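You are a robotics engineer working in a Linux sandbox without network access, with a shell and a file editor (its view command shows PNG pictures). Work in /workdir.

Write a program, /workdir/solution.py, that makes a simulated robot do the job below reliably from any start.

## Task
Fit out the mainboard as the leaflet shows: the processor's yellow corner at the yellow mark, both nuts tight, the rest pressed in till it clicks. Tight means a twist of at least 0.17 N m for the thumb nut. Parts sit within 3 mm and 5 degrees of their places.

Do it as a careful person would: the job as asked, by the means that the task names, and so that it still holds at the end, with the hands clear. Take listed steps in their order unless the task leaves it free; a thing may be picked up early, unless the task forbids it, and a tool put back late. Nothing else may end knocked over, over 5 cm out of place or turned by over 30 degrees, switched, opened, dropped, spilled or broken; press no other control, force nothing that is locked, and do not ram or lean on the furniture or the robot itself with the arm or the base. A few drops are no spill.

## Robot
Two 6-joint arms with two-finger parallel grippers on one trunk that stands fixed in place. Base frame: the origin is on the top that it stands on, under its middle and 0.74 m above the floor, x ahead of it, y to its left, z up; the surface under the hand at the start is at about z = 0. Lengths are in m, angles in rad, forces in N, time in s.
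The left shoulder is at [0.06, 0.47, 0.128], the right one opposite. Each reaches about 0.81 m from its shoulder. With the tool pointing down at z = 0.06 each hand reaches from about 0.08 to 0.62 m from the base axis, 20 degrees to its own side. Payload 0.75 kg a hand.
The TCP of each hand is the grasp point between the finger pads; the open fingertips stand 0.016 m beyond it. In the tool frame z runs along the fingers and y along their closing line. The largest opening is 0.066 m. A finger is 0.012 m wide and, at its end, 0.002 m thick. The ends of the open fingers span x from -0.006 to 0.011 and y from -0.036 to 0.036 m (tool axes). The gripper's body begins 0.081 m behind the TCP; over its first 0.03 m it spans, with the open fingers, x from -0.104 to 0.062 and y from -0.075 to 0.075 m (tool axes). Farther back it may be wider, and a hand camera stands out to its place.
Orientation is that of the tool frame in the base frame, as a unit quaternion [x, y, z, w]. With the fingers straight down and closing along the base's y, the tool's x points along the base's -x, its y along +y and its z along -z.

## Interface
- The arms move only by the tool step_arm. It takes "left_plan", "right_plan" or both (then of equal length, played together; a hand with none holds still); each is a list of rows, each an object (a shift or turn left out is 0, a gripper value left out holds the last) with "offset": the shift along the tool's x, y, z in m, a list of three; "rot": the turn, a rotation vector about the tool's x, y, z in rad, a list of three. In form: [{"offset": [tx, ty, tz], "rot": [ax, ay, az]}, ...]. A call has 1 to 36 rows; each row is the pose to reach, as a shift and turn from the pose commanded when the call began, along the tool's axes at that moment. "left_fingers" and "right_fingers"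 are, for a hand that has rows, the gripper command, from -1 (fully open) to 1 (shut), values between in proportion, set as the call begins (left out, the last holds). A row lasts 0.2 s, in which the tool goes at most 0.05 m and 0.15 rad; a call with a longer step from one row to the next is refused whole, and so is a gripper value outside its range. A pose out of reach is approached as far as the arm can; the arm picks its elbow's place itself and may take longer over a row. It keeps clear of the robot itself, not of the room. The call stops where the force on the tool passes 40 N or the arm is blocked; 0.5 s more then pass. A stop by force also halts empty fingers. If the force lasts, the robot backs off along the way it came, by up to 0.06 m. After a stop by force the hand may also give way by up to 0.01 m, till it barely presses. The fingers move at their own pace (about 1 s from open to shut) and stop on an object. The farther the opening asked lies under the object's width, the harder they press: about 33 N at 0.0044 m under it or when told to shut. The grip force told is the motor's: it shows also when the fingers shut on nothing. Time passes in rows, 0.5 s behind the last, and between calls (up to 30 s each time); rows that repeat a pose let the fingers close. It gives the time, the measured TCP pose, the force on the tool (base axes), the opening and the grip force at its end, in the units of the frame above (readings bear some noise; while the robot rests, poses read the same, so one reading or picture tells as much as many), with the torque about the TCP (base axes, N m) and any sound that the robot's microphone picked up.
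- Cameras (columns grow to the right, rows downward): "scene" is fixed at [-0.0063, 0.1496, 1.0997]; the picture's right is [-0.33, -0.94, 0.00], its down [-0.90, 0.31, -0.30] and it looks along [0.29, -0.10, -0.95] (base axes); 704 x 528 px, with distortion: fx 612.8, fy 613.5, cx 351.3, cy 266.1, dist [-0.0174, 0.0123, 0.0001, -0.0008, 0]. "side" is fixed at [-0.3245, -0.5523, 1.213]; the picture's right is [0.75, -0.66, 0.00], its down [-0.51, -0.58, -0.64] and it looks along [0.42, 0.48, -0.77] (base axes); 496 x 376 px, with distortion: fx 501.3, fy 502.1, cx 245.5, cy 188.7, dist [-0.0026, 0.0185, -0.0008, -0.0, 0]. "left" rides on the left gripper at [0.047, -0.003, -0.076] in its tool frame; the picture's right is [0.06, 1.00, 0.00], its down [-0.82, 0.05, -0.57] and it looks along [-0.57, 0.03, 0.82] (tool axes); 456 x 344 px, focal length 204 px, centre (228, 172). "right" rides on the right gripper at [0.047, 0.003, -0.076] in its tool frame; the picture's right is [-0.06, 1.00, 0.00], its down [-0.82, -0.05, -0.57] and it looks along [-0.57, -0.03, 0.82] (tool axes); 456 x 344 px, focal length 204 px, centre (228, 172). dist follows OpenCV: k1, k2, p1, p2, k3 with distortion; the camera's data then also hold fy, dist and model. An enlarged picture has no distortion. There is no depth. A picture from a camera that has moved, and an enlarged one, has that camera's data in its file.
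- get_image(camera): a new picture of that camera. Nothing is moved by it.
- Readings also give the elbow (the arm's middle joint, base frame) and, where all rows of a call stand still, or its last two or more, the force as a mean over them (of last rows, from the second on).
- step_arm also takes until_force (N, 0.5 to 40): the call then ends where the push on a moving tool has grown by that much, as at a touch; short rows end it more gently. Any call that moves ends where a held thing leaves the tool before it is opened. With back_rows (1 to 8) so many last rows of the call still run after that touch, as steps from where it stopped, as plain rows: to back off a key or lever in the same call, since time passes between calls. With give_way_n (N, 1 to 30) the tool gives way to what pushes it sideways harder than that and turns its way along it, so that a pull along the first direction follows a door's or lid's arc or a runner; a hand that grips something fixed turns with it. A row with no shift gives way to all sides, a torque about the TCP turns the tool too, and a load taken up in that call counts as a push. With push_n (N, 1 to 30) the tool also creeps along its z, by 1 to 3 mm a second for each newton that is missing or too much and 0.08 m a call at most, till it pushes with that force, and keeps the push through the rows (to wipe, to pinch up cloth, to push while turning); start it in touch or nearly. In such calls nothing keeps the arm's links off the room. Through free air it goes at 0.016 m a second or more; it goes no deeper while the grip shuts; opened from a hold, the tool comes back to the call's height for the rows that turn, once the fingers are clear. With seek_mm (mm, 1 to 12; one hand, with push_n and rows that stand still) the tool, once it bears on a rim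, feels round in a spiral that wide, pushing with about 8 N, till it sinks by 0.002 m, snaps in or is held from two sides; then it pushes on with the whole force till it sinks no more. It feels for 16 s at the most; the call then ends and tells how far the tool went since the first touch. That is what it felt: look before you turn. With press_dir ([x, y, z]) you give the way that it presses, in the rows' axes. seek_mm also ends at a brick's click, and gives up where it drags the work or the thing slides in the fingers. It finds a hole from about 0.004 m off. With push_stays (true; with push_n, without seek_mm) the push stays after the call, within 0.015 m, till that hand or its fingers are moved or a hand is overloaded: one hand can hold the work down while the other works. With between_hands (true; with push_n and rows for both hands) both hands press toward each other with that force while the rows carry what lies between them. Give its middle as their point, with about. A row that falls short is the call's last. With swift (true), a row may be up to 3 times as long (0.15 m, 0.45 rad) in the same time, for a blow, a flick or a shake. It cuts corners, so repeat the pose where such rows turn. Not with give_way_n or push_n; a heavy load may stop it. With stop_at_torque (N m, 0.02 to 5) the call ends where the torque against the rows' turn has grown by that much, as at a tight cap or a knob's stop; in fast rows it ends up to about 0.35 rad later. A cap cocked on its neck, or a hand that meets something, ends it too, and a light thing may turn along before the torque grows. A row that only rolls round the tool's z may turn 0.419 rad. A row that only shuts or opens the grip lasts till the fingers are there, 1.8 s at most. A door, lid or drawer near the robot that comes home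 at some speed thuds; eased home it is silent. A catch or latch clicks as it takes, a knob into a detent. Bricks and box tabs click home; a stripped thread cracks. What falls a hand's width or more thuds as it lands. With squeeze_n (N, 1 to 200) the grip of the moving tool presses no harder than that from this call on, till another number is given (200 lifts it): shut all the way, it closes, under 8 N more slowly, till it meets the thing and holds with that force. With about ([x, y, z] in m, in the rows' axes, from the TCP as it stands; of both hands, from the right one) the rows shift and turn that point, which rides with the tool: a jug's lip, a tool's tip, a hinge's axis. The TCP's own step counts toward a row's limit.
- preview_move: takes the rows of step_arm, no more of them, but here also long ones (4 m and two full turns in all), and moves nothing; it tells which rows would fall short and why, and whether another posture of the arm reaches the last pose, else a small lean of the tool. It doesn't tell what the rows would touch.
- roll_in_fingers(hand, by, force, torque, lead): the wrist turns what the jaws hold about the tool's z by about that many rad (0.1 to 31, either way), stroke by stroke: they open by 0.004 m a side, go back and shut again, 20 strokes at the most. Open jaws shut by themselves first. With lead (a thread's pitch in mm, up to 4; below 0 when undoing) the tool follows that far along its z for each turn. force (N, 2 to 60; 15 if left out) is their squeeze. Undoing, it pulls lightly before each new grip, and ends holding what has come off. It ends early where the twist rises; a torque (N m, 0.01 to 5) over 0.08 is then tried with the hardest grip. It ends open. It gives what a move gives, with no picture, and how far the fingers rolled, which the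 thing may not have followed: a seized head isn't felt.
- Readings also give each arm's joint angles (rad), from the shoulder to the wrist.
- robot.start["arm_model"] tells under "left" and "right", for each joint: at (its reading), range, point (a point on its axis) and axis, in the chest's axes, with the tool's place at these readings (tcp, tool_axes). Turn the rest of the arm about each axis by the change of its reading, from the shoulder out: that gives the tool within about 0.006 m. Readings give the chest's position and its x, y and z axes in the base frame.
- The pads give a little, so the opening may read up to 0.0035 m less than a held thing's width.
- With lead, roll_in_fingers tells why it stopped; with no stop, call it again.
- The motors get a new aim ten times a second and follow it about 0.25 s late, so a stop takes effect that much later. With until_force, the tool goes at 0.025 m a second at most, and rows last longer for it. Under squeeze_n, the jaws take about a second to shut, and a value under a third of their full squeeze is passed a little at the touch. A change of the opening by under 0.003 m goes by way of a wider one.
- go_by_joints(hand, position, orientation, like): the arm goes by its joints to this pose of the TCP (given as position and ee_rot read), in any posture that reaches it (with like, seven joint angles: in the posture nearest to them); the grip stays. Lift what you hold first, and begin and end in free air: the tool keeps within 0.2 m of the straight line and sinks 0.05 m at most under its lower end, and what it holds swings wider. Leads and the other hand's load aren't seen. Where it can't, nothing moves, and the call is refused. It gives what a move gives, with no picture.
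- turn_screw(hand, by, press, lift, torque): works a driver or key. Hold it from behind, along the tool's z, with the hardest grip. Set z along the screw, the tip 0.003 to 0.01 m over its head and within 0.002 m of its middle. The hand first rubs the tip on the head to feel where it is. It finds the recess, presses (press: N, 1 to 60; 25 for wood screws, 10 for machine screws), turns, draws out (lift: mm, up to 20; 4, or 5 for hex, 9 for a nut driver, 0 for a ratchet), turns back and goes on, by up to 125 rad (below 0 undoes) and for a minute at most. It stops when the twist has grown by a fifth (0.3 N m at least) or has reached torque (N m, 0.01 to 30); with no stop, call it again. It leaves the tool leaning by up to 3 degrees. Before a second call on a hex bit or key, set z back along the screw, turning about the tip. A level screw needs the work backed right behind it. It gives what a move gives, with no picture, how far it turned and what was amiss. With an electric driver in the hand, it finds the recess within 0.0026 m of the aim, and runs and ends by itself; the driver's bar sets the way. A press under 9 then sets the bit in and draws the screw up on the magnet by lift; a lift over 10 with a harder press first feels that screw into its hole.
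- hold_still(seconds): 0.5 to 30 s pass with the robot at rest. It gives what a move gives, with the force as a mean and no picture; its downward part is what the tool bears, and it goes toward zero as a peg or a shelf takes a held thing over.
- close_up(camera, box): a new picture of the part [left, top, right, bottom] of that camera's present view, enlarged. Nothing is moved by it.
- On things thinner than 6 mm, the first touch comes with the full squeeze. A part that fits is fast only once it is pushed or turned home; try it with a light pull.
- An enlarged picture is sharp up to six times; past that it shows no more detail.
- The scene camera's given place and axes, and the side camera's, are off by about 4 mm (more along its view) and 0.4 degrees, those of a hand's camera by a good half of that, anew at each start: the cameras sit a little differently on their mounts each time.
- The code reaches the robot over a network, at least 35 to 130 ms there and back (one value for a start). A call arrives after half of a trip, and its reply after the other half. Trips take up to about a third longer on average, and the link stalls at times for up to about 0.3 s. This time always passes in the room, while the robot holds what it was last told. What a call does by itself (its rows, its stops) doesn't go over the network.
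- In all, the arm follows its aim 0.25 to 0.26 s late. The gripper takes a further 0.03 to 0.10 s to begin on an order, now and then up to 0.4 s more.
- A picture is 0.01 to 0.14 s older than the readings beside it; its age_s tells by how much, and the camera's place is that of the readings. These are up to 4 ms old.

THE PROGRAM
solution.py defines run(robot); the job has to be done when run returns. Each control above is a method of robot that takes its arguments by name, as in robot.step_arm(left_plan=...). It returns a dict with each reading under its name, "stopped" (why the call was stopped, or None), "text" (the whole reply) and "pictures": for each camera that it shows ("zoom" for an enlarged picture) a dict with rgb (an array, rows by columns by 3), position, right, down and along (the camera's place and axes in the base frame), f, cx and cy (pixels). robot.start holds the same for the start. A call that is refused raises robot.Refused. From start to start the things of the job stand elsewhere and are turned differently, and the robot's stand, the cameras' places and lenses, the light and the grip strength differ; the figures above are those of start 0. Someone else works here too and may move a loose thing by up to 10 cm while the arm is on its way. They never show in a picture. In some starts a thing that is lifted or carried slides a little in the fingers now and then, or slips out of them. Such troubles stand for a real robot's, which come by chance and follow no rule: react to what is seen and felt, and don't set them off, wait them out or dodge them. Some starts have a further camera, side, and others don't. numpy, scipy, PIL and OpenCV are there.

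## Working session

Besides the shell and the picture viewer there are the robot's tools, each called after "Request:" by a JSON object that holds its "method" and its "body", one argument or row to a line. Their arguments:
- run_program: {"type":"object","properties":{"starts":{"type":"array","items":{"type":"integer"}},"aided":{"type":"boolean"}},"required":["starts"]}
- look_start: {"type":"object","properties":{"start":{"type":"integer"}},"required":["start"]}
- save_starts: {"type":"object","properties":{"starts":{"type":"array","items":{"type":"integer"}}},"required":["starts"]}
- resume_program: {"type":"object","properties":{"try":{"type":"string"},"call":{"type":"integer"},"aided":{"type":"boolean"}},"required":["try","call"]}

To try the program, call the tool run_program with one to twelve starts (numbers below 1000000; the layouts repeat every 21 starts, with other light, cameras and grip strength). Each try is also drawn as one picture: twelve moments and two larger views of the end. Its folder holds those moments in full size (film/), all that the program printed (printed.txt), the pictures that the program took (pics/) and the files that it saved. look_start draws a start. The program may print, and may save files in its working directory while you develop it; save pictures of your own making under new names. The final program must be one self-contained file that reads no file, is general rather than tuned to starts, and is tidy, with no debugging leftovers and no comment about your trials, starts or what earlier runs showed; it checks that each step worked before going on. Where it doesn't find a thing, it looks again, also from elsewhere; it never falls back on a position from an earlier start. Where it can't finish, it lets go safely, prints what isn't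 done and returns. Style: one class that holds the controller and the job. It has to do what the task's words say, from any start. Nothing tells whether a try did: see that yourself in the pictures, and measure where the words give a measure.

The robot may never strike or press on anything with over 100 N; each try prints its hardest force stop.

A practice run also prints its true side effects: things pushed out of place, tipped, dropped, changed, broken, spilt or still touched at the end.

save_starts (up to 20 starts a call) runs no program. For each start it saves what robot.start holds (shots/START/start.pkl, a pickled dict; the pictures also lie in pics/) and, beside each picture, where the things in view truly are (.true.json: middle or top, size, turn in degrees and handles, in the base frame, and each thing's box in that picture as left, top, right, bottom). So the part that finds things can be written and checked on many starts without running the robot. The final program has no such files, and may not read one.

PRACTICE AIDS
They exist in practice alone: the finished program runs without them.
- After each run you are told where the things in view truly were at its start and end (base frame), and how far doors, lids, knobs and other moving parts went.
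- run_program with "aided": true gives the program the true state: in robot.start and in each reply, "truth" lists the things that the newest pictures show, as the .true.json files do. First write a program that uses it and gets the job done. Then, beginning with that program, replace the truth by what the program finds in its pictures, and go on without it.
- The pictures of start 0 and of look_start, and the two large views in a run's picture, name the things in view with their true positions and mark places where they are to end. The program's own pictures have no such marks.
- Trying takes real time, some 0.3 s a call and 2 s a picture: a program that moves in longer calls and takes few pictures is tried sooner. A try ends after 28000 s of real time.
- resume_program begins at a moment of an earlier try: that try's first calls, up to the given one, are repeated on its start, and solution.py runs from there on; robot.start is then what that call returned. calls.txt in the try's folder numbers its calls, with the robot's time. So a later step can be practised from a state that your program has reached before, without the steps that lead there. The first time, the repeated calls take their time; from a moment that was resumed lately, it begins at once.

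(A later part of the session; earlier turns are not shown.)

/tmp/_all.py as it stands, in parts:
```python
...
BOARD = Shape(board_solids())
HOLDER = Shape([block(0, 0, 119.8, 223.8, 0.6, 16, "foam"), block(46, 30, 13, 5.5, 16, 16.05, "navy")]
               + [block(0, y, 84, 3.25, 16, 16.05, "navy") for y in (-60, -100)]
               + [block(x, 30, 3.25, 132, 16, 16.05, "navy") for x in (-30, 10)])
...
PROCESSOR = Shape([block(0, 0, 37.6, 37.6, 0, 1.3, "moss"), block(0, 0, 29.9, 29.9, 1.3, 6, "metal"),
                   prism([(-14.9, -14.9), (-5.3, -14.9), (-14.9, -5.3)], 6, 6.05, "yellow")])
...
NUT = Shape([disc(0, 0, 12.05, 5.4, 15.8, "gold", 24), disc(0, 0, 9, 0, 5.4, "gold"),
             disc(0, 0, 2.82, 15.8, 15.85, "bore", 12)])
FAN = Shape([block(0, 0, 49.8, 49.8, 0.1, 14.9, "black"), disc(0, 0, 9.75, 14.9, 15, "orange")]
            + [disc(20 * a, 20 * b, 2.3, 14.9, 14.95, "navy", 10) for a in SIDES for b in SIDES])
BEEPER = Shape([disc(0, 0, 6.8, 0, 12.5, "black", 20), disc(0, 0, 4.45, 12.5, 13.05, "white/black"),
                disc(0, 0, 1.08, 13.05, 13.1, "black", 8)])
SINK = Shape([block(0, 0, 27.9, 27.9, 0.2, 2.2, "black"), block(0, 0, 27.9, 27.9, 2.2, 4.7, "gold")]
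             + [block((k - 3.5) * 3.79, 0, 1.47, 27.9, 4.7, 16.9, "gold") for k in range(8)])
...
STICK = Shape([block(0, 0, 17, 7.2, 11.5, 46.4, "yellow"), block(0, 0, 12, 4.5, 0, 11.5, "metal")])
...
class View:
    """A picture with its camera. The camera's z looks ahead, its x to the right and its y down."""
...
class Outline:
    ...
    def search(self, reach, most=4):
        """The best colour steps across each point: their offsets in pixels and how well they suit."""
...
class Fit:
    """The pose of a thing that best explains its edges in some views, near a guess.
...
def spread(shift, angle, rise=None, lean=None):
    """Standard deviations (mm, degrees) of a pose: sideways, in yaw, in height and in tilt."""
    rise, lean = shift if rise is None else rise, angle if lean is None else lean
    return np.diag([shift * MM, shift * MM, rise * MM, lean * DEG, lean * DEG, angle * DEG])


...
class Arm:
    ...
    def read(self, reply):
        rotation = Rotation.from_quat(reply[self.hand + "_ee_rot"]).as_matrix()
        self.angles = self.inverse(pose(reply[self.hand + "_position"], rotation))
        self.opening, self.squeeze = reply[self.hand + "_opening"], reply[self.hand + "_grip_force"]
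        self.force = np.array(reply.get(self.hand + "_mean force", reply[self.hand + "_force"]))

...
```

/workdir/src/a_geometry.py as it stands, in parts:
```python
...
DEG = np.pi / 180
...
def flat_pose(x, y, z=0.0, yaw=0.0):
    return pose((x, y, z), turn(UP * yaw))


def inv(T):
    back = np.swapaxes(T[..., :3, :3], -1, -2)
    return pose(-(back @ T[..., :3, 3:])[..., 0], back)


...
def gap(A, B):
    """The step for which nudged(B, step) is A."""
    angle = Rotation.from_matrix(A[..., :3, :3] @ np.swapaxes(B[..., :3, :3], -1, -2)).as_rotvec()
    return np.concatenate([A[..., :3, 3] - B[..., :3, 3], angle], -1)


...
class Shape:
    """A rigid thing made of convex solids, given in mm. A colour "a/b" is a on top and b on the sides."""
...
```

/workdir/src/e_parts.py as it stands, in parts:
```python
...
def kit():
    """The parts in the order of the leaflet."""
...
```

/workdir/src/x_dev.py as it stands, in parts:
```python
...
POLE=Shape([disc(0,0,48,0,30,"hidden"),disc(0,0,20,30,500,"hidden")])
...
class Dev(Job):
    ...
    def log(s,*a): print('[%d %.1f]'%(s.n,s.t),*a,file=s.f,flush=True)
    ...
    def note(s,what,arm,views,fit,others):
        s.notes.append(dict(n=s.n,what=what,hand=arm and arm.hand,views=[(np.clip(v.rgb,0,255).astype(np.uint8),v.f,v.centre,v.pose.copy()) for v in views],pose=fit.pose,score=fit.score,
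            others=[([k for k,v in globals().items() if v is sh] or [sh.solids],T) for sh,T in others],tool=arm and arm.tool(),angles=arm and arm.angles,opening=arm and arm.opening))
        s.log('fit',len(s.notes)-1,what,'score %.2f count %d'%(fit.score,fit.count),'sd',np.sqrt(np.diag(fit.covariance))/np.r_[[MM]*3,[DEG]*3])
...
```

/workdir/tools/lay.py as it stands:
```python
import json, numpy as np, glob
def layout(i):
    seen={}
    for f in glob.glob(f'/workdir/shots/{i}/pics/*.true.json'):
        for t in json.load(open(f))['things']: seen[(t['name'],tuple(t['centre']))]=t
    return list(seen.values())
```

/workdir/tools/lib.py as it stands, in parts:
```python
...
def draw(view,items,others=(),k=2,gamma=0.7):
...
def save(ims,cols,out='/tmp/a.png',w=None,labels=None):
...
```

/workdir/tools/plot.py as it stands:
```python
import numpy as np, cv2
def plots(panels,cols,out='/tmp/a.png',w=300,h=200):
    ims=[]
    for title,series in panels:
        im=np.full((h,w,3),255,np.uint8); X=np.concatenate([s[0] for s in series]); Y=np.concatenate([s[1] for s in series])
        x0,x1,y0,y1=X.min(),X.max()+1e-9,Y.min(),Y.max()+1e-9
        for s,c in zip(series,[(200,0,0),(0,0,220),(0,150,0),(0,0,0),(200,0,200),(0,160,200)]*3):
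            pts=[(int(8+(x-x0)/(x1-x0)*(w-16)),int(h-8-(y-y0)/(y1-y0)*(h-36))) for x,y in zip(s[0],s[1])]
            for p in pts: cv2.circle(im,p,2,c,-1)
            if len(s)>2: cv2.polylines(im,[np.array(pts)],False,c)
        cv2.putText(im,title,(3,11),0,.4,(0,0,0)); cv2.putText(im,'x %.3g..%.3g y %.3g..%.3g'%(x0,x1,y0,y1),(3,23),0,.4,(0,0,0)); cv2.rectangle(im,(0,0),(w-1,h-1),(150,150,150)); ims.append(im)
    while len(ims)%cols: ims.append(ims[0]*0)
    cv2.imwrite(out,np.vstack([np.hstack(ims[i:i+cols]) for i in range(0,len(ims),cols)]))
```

Request:
{"method": "run_program", "body": {
  "starts": [0,3],
  "aided": true
}}

```text
start 0: the program ran to its end; ended at 159 s after 96 calls; force stops 0; side effects: none; picture: runs/016_start0/film.png
truly, at the start (base frame, m): mainboard test rig middle [0.294, 0.184, 0.026], turned -88.0 degrees; processor middle [0.292, 0.332, 0.017], turned -93.0 degrees; processor cooler middle [0.211, 0.444, 0.021], turned -27.0 degrees; thumb nut middle [0.429, 0.348, 0.008], turned 150.0 degrees; thumb nut middle [0.441, 0.222, 0.008], turned -19.0 degrees; cooler fan middle [0.077, 0.227, 0.008], turned -102.0 degrees; memory module middle [0.375, -0.025, 0.028], turned -98.0 degrees; memory module middle [0.369, -0.064, 0.028], turned -98.0 degrees; network card middle [0.11, -0.067, 0.006], turned -9.0 degrees; sound card middle [0.336, 0.05, 0.01], turned -10.0 degrees; chip heat sink middle [0.381, 0.411, 0.008], turned -124.0 degrees; boot stick middle [0.364, -0.1, 0.029], turned -98.0 degrees; beeper middle [0.209, 0.362, 0.007], turned 166.0 degrees; arcade stick case middle [0.28, -0.44, 0.026], turned -90.0 degrees; leaflet middle [0.579, -0.44, 0.133], turned -90.0 degrees; shaft sleeve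 middle [0.345, -0.25, 0.016], turned -90.0 degrees
truly, at the end (base frame, m): mainboard test rig middle [0.294, 0.184, 0.026], turned -88.0 degrees; processor middle [0.316, 0.204, 0.028], turned -87.0 degrees; processor cooler middle [0.211, 0.444, 0.021], turned -27.0 degrees; thumb nut middle [0.429, 0.348, 0.008], turned 150.0 degrees; thumb nut middle [0.441, 0.222, 0.008], turned -19.0 degrees; cooler fan middle [0.019, 0.286, 0.008], turned -102.0 degrees; memory module middle [0.375, -0.025, 0.028], turned -98.0 degrees; memory module middle [0.369, -0.064, 0.028], turned -98.0 degrees; network card middle [0.11, -0.067, 0.006], turned -9.0 degrees; sound card middle [0.336, 0.05, 0.01], turned -10.0 degrees; chip heat sink middle [0.381, 0.411, 0.008], turned -124.0 degrees; boot stick middle [0.364, -0.1, 0.029], turned -98.0 degrees; beeper middle [0.264, 0.162, 0.029], turned 153.0 degrees; card holder middle [0.341, -0.05, 0.008], turned -98.0 degrees; small orange button middle [0.345, -0.185, 0.015], turned -90.0 degrees; ball top middle [0.28, -0.175, 0.016], turned -90.0 degrees

start 3: the program ran to its end; ended at 205 s after 123 calls; force stops 1, the hardest at 43 N; side effects: rig memory0 is still touched; picture: runs/016_start3/film.png
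truly, at the start (base frame, m): mainboard test rig middle [0.33, 0.17, 0.026], turned -90.0 degrees; processor middle [0.302, 0.313, 0.017], turned -83.0 degrees; processor cooler middle [0.422, 0.39, 0.021], turned -162.0 degrees; thumb nut middle [0.476, 0.238, 0.008], turned 64.0 degrees; thumb nut middle [0.349, 0.382, 0.008], turned -25.0 degrees; cooler fan middle [0.242, 0.461, 0.008], turned -138.0 degrees; memory module middle [0.41, -0.007, 0.028], turned -88.0 degrees; memory module middle [0.411, -0.047, 0.028], turned -88.0 degrees; network card middle [0.167, 0.196, 0.006], turned 171.0 degrees; sound card middle [0.152, 0.03, 0.006], turned 33.0 degrees; chip heat sink middle [0.134, 0.302, 0.008], turned 111.0 degrees; boot stick middle [0.413, -0.083, 0.029], turned -88.0 degrees; beeper middle [0.48, 0.167, 0.007], turned 155.0 degrees; card holder middle [0.381, -0.038, 0.008], turned -88.0 degrees; ball top middle [0.33, -0.175, 0.016], turned -90.0 degrees; small orange button middle [0.395, -0.185, 0.015], turned -90.0 degrees
truly, at the end (base frame, m): mainboard test rig middle [0.33, 0.17, 0.026], turned -90.0 degrees; processor middle [0.352, 0.193, 0.026], turned -90.0 degrees; processor cooler middle [0.349, 0.104, 0.054], turned 90.0 degrees; thumb nut middle [0.476, 0.238, 0.008], turned 64.0 degrees; thumb nut middle [0.349, 0.382, 0.008], turned -25.0 degrees; cooler fan middle [0.353, 0.2, 0.037], turned 178.0 degrees; memory module middle [0.35, 0.076, 0.075], turned -92.0 degrees; memory module middle [0.411, -0.047, 0.028], turned -88.0 degrees; network card middle [0.167, 0.196, 0.006], turned 171.0 degrees; sound card middle [0.152, 0.03, 0.006], turned 33.0 degrees; chip heat sink middle [0.134, 0.302, 0.008], turned 111.0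 degrees; boot stick middle [0.413, -0.083, 0.029], turned -88.0 degrees; beeper middle [0.48, 0.167, 0.007], turned 155.0 degrees; card holder middle [0.381, -0.038, 0.008], turned -88.0 degrees; processor rest middle [0.302, 0.313, 0.007], turned -83.0 degrees; ball top middle [0.33, -0.175, 0.016], turned -90.0 degrees
```

```bash
cd /workdir; cut -c1-260 runs/016_start0/log.txt | sed 's/ count [0-9]* sd.*//' | tail -n +7 | head -70
```

```text
[19 26.9] errors [  6.98  -1.52  -2.76 -11.6   -0.75   2.31  42.89  31.18  64.43  -0.87  -0.24   0.48  -1.66  -0.7    1.15]
[19 26.9] ===== processor tilt 0.0
[21 33.0] fit 6 processor score 0.65
[23 34.7] fit 7 processor score 0.64
[25 37.5] at grasp [ 0.34  0.27  0.45 -0.63  0.23  0.13]
[26 39.6] gripped 0.0362 33.3 width 0.0376
[30 43.7] fit 8 held processor score 0.57
[30 43.7] grasp change [-0.7  -0.72 -0.22  0.08  0.05 -0.15]
[30 43.7] fit 9 board score 0.73
[30 43.7] off [  2.42   2.62 -23.76  -0.23  -0.35   0.29]
[36 49.4] fit 10 held processor score 0.60
[36 49.4] grasp change [ 0.34 -0.19 -0.61  0.13  0.71  0.17]
[36 49.4] fit 11 board score 0.76
[36 49.4] off [-1.82 -0.15 -1.45 -0.42  0.   -0.18]
[40 54.8] off [-0.45  0.77 -1.65  0.15  0.1   0.08]
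[40 54.8] hover [ 0.84  0.45  9.64  0.09 -0.16 -0.08] [-3.24  3.56 -0.59]
[41 72.6]   reply step_arm None | the left tool went since the first touch: [-0.0028, 0.0013, 0.0001]
[41 72.6] seek [ 2.47  0.52  3.22  0.54 -1.33  0.41] [-0.25  1.77  9.52] 0.0362
[42 73.7] after [ 2.57  0.61  3.32  0.54 -1.33  0.42] [-4.6   3.38 12.96]
[43 73.7] fit 12 held processor score 0.66
[43 73.7] seen [2.37 0.6  3.89 0.54 0.54 0.07]
[44 75.1] opened [2.18 3.82 4.06 0.86 0.38 0.39] [-2.75  2.37 12.72]
[48 78.2] fit 13 board score 0.66
[48 78.2] fit 14 seated processor score 0.60
[48 78.2] SEATED  processor [ 2.62  0.28  0.88  1.13 -3.04  1.65]
[48 78.2] ===== cooler tilt 0.0
[50 85.0] fit 15 cooler score 0.49
[51 86.0]   reply step_arm None | left hand out of reach, approached as far as the arm can: row 1 (row 1: the arm would meet the robot's body; short by 0.018 m and 0.017 rad)
[52 86.0] fit 16 cooler score 0.46
[53 86.9]   reply step_arm None | left hand out of reach, approached as far as the arm can: row 1 (row 1: the arm would meet the robot's body; short by 0.015 m and 0.017 rad)
[54 87.7]   reply step_arm None | left hand out of reach, approached as far as the arm can: row 1 (row 1: the arm would meet the robot's body; short by 0.027 m and 0.017 rad)
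[55 88.5]   reply step_arm None | left hand out of reach, approached as far as the arm can: row 1 (row 1: the arm would meet the robot's body; short by 0.026 m and 0.017 rad)
[55 88.5] at grasp [ -2.64  -1.47 -45.4    0.17   0.77   0.83]
[56 91.3] gripped 0.0 26.1 width 0.052000000000000005
[56 91.3] TROUBLE the fingers shut on nothing
[56 91.3] ===== beeper tilt 0.0
[58 96.3] fit 17 beeper score 0.93
[60 97.7] fit 18 beeper score 0.89
[63 101.4] at grasp [ 0.29 -0.73  0.53 -0.29 -0.19 -0.29]
[64 103.2] gripped 0.0128 33.2 width 0.0136
[68 107.9] fit 19 held beeper score 0.76
[68 107.9] grasp change [-0.32  0.69 -0.26 -0.12  0.24 -0.01]
[68 107.9] fit 20 board score 0.73
[68 107.9] off [ -1.48   0.17 -24.43  -0.24  -0.56  -0.15]
[74 113.6] fit 21 held beeper score 0.81
[74 113.6] grasp change [ 0.09 -0.02 -0.29  0.03 -0.36 -0.02]
[74 113.6] fit 22 board score 0.72
[74 113.6] off [ 0.01  0.39 -0.21  0.3   0.28  0.02]
[78 119.0] off [-1.44 -0.61  0.01 -0.22  0.29  0.11]
[78 119.0] hover [-1.07 -1.36  9.99 -0.33  0.15 -0.11] [ 0.71 -0.07  1.03]
[79 133.4]   reply step_arm stopped in row 3 (left hand): it sank and bears again, or is held from two sides; the commanded pose is now the measured one | the left tool went since the first touch: [-0.0028, 0.0014, -0.0051] heard: snap stopped in row 3 (left h
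[79 133.4] seek [ 0.55 -0.44  1.48 -0.29  0.6  -0.69] [ 0.4  -0.64  9.76] 0.0128
[80 134.5] after [ 0.55 -0.44  1.48 -0.29  0.6  -0.69] [-0.25  0.49 -0.67]
[81 134.5] fit 23 held beeper score 0.81
[81 134.5] seen [ 0.55 -0.52  1.19 -0.97 -0.4  -0.66]
[82 135.8] opened [-0.19  0.56  1.04 -0.74 -0.29 -0.56] [ 0.59 -0.96  0.08]
[86 139.7] fit 24 board score 0.80
[86 139.7] fit 25 seated beeper score 0.77
[86 139.7] SEATED  beeper [ 0.6  -0.28  1.55 -0.35 -0.57 -0.22]
[86 139.7] ===== fan tilt 0.0
[88 143.4] fit 26 fan score 0.51
[90 145.0] fit 27 fan score 0.00
[91 146.7] at grasp [ 0.31 -0.49 -0.39 -0.18 -0.33 -0.39]
[92 149.4] gripped 0.0 24.2 width 0.0498
[92 149.4] TROUBLE the fingers shut on nothing
[92 149.4] ===== first memory module tilt 23.999999999999975
[94 154.3] fit 28 first memory module score 0.27
[94 154.3] TROUBLE it is not where it was seen
[94 154.3] ===== second memory module tilt 6.000000000000086
[94 154.3] TROUBLE no clear way for the arm
```

View /workdir/runs/016_start3/film.png

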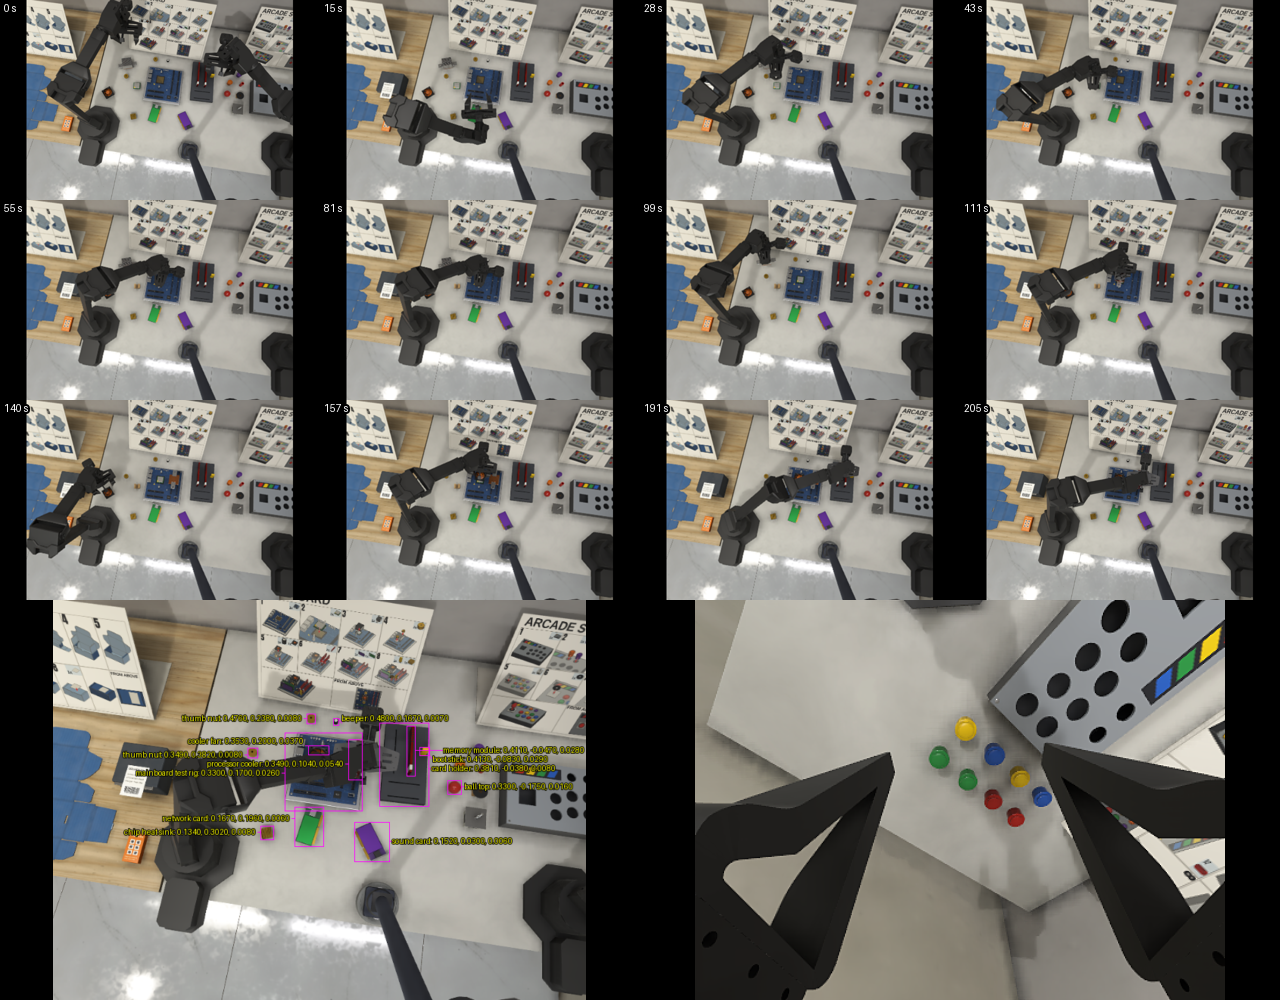

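```bash
cd /workdir; cat > tools/nv.py <<'E'
"""nv.py run note[:view] ... : overlays of fits -> /tmp/a.png   (env C=cols W=width RAW=1)"""
exec(open('/workdir/tools/lib.py').read())
import os
LEAF=POLE=None
def load(run): return pickle.load(open(f'/workdir/runs/{run}/log.pkl','rb'))
def mkview(v):
    w=View.__new__(View); w.rgb=v[0].astype(np.float32); w.size=np.array(w.rgb.shape[1::-1]); w.f,w.centre,w.pose=v[1:4]; return w
def shape_of(what):
    for p in kit():
        if what.endswith(p.name): return p.shape
    return {'board':BOARD,'holder':HOLDER}.get(what.split()[-1])
def others_of(n): return [(globals()[k[0]] if isinstance(k[0],str) else Shape(k[0]),T) for k,T in n['others'] if not isinstance(k[0],str) or globals().get(k[0]) is not None]
if __name__=='__main__':
    ims=[];lab=[]; N=None
    for a in sys.argv[1:]:
        if '_start' in a: N=load(a)['notes']; continue
        i,_,j=a.partition(':'); n=N[int(i)]; v=mkview(n['views'][int(j or -1)])
        ims.append(draw(v,[] if os.environ.get('RAW') else [(shape_of(n['what']),n['pose'])],others_of(n))); lab.append('%s %s %.2f'%(i,n['what'],n['score']))
    save(ims,int(os.environ.get('C',3)),w=int(os.environ.get('W',456)),labels=lab)
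E
cut -c1-330 runs/016_start3/log.txt | sed 's/ count [0-9]* sd.*//' | tail -n +7 | grep -vE "grasp change| off |at grasp|board score 0.[6-9]"| head -48; python3 tools/nv.py 016_start0 10 14 15 21 26 28
```

```text
[19 35.2] errors [ -5.19   2.51  -3.05  15.86   0.99  -2.94 -49.38 -22.3  -10.57   5.08   0.25  -3.46  -2.46  -0.69  -0.29]
[19 35.2] ===== processor tilt 0.0
[21 42.6] fit 6 processor score 0.72
[23 44.2] fit 7 processor score 0.64
[26 48.8] gripped 0.0364 32.6 width 0.0376
[30 52.8] fit 8 held processor score 0.66
[36 58.6] fit 10 held processor score 0.63
[40 63.9] hover [-0.99 -0.98  6.44  0.01  0.09  0.01] [ 1.35 -0.36  1.27]
[41 81.3]   reply step_arm None | the left tool went since the first touch: [0.0002, 0.0008, 0.0002]
[41 81.3] seek [-0.64  0.32  3.5   0.76 -0.61  0.48] [-1.05 -0.12  9.33] 0.0364
[42 82.3] after [-0.74  0.32  3.5   0.76 -0.61  0.48] [-1.62 -0.94  7.13]
[43 82.3] fit 12 held processor score 0.60
[43 82.3] seen [-1.85  0.46  5.26  0.53  0.55  0.77]
[44 83.6] opened [-2.78  1.97  5.16  0.67  0.55  1.42] [ 0.85 -1.56  6.59]
[48 86.7] fit 14 seated processor score 0.60
[48 86.7] SEATED  processor [ 0.29 -0.22 -0.08  1.09  1.13 -0.1 ]
[48 86.7] ===== cooler tilt 0.0
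[50 90.3] fit 15 cooler score 0.48
[52 91.6] fit 16 cooler score 0.44
[56 97.8] gripped 0.0515 33.3 width 0.052000000000000005
[60 102.9] fit 17 held cooler score 0.61
[66 108.3] fit 19 held cooler score 0.60
[69 112.3] hover [ 0.24 -0.58 30.01 -0.17  0.02 -0.03] [-0.05 -0.35 -5.29]
[70 130.7]   reply step_arm None | the left tool went since the first touch: [0.0001, 0.0002, -0.0019]
[70 130.7] seek [ 4.6   5.05 21.55  2.04 -1.76  0.21] [0.1  0.15 7.51] 0.0515
[71 131.7] after [ 4.61  5.15 21.55  2.04 -1.76  0.44] [-0.3   0.25  5.55]
[72 131.7] fit 21 held cooler score 0.56
[72 131.7] seen [ 4.63  3.74 22.4  -0.68 -1.74  0.17]
[73 132.8] opened [ 4.42  3.2  20.37 -0.91 -1.52  0.29] [ 0.26 -0.6   2.47]
[77 135.5] fit 22 board score 0.53
[77 135.5] fit 23 seated cooler score 0.06
[77 135.5] SEATED  cooler [-0.33  1.58  4.17  1.59 -0.19  0.42]
[77 135.5] NO GRASP beeper
[77 135.5] ===== fan tilt 0.0
[79 140.1] fit 24 fan score 0.58
[81 141.6] fit 25 fan score 0.60
[85 147.8] gripped 0.0488 33.1 width 0.0498
[89 152.3] fit 26 held fan score 0.59
[89 152.3] fit 27 board score 0.44
[95 157.8] fit 28 held fan score 0.57
[95 157.8] fit 29 board score 0.42
[97 160.6] hover [ 0.38  0.49 12.3   0.13 -0.18  0.18] [ 2.17 -2.61 -0.98]
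[98 181.0]   reply step_arm None | the left tool went since the first touch: [0.0001, 0.0015, 0.0003]
[98 181.0] seek [ -2.61  -2.02 -33.64   1.69   1.45   1.64] [-0.41 -0.25  8.31] 0.0488
[99 182.1] after [ -2.62  -2.22 -33.64   1.69   1.45   1.75] [ 0.7  -2.33 10.13]
[100 182.1] fit 30 held fan score 0.00
[100 182.1] seen [ -2.62  -2.22 -33.64   1.69   1.45   1.75]
[101 183.3] opened [ -1.29  -5.5  -38.74   0.88   1.     1.76] [ 0.48 -1.14  3.44]
```

View /tmp/a.png

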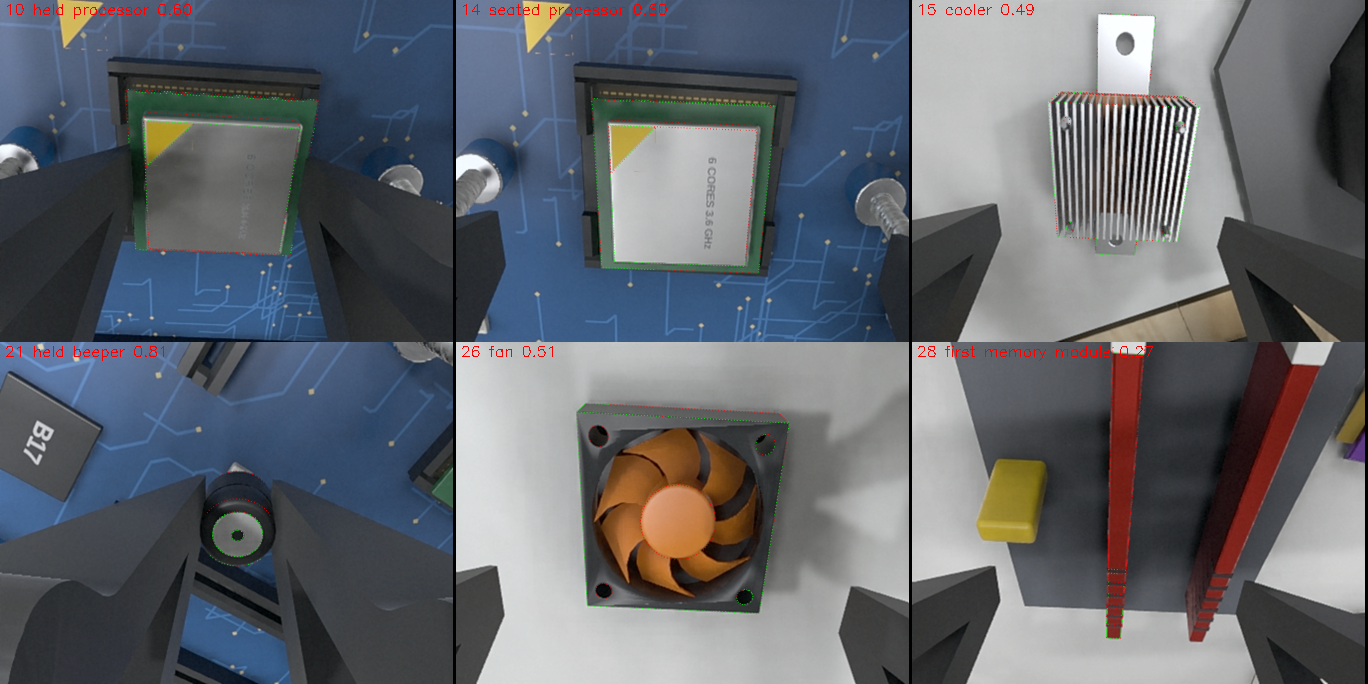

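```bash
cd /workdir; cat > /tmp/q.py <<'E'
exec(open('tools/lib.py').read()); sys.path.insert(0,'tools')
import re
from plot import plots
P=[]
for s in (0,3):
    C=pickle.load(open(f'runs/012_start{s}/log.pkl','rb'))['calls'][1:81]
    J=np.array([eval(re.search(r'left_joint angles: (.*)',c[6]).group(1)) for c in C])[:,[0,1,3,4,5,6]]*[-1,1,1,-1,1,-1]
    A=np.array([c[3] for c in C]); Q=np.array([c[4] for c in C])
    for j in range(6): P.append((f'j{j+1}',[(np.arange(len(J)),(J-A)[:,j]*1e3,1),(np.arange(len(J)),(Q-A)[:,j]*1e3)]))
plots(P,3,w=400,h=170)
E
python3 /tmp/q.py
```

```text
(no output)
```

View /tmp/a.png

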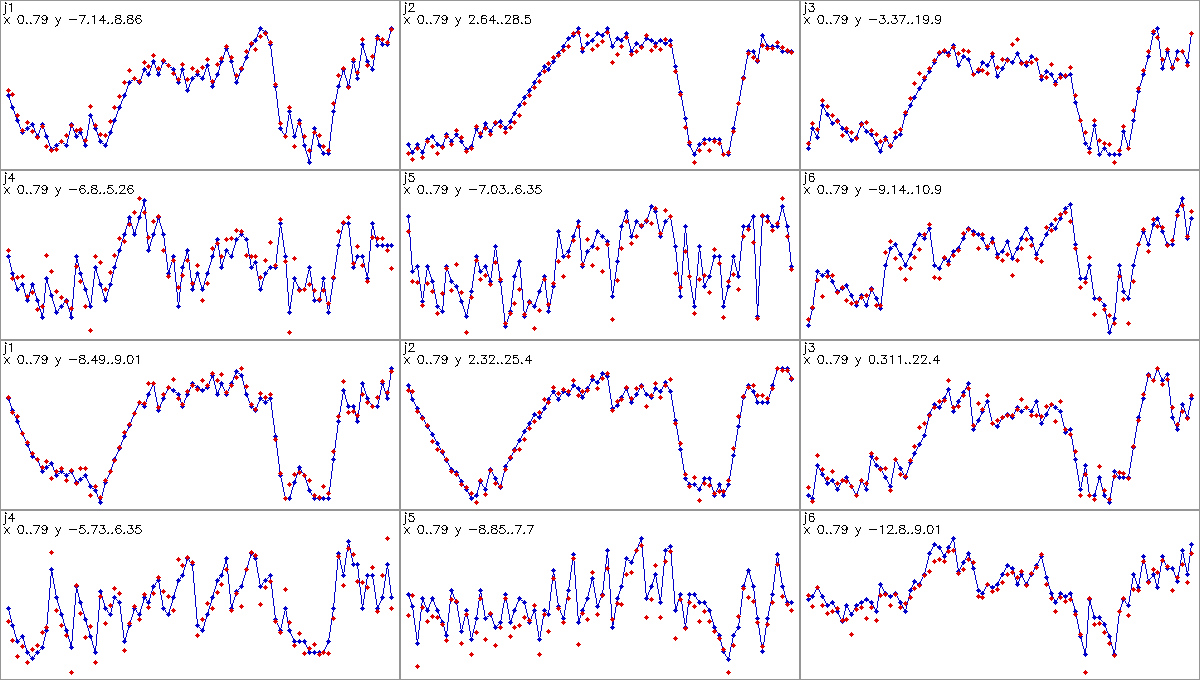

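```bash
cd /workdir
cat > /tmp/q.py <<'E'
import sys; sys.argv=['x']; sys.path.insert(0,'tools')
src=open('tools/nv.py').read().split("if __name__")[0]; exec(src)
from lay import layout
SH={'processor':PROCESSOR,'thumb nut':NUT,'beeper':BEEPER,'cooler fan':FAN,'chip heat sink':SINK,'boot stick':STICK,'card holder':HOLDER}
for run,st in(('016_start0',0),('016_start3',3),('011_start0',0),('015_start4',4)):
    N=load(run)['notes'][:6]; L=layout(st); b=[t for t in L if t['name'].startswith('mainboard t')][0]; B=flat_pose(*b['centre'][:2],0,b['yaw']*DEG)
    V=[]
    for n in N:
        for v in n['views']:
            w=mkview(v); w.pose=B@inv(n['pose'])@w.pose; V.append(w)
    for t in L:
        if t['name'] in SH:
            T=flat_pose(*t['centre'][:2],t['foot_top_z'][0],t['yaw']*DEG)
            f=Fit(V,SH[t['name']],T,spread(3,2,4,.2),[(BOARD,B)],800)
            print(run,t['name'],'%.2f %d'%(f.score,f.count),gap(f.pose,T)[:3]*1e3,np.sqrt(f.covariance[2,2])*1e3)
E
OMP_NUM_THREADS=1 python3 /tmp/q.py | cut -c1-90
```

```text
016_start0 processor 0.38 481 [-1.15  0.95 -4.07] 0.46232694550106446
016_start0 thumb nut 0.32 150 [-0.48  1.14 -3.98] 0.763002567345525
016_start0 thumb nut 0.87 160 [-0.1   0.8  -4.24] 0.3385467037374531
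016_start0 cooler fan 0.66 193 [-0.27 -1.4  -4.03] 0.2847705240523819
016_start0 chip heat sink 0.38 388 [-0.85  1.02 -4.5 ] 0.6068946862737151
016_start0 boot stick 0.36 79 [ 1.44  1.96 -4.63] 1.533436411076288
016_start0 beeper 0.40 82 [-0.26 -0.55 -3.1 ] 0.8444550842765599
016_start3 processor 0.23 444 [-0.12  0.04 -3.22] 0.4550668064740696
016_start3 thumb nut 0.60 128 [ 0.02 -0.5  -4.15] 0.44851348023124904
016_start3 thumb nut 0.36 114 [ 0.21  0.08 -3.96] 0.7255460356389009
016_start3 cooler fan 0.16 118 [ 0.13 -0.09 -5.29] 0.6128780202189401
016_start3 chip heat sink 0.43 508 [ 0.86 -0.3  -5.11] 0.3880766131270139
016_start3 boot stick 0.42 72 [-0.2  -0.42 -5.19] 0.8011759631189078
016_start3 beeper 0.48 90 [ 0.46 -0.1  -3.87] 0.7433102928509908
016_start3 card holder 0.28 1850 [ 0.06 -0.53 -4.26] 0.42494856815386156
011_start0 processor 0.29 498 [-1.26  0.92 -3.75] 0.3555330443565371
011_start0 thumb nut 0.41 124 [-0.55  0.5  -3.59] 0.838363014363416
011_start0 thumb nut 0.91 146 [-0.09  0.74 -4.22] 0.3081725222278429
011_start0 cooler fan 0.64 261 [-0.28 -1.44 -4.02] 0.2851657198099312
011_start0 chip heat sink 0.28 280 [-0.85  1.35 -4.92] 0.6673247104725908
011_start0 boot stick 0.31 72 [ 1.49  1.59 -5.  ] 1.334341398634788
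011_start0 beeper 0.52 115 [-0.35 -0.23 -3.52] 0.4619361934221767
015_start4 processor 0.37 331 [ 0.54 -0.18 -3.45] 0.34305121955909323
015_start4 thumb nut 0.88 30 [ 1.53 -1.73 -4.01] 1.5010338016906926
015_start4 thumb nut 0.77 33 [ 1.49 -1.81 -4.81] 1.3944748035865653
015_start4 cooler fan 0.55 39 [ 2.33 -1.64 -5.18] 1.2743773650958874
015_start4 chip heat sink 0.81 206 [ 1.07 -1.97 -4.95] 0.3686334815280658
015_start4 boot stick 0.21 95 [-1.73 -0.99 -3.74] 0.7195980700638749
015_start4 beeper 0.43 106 [ 0.07  0.82 -3.41] 0.7382639101342666
015_start4 card holder 0.31 1603 [-1.15 -0.95 -4.74] 0.4770633643555034
```

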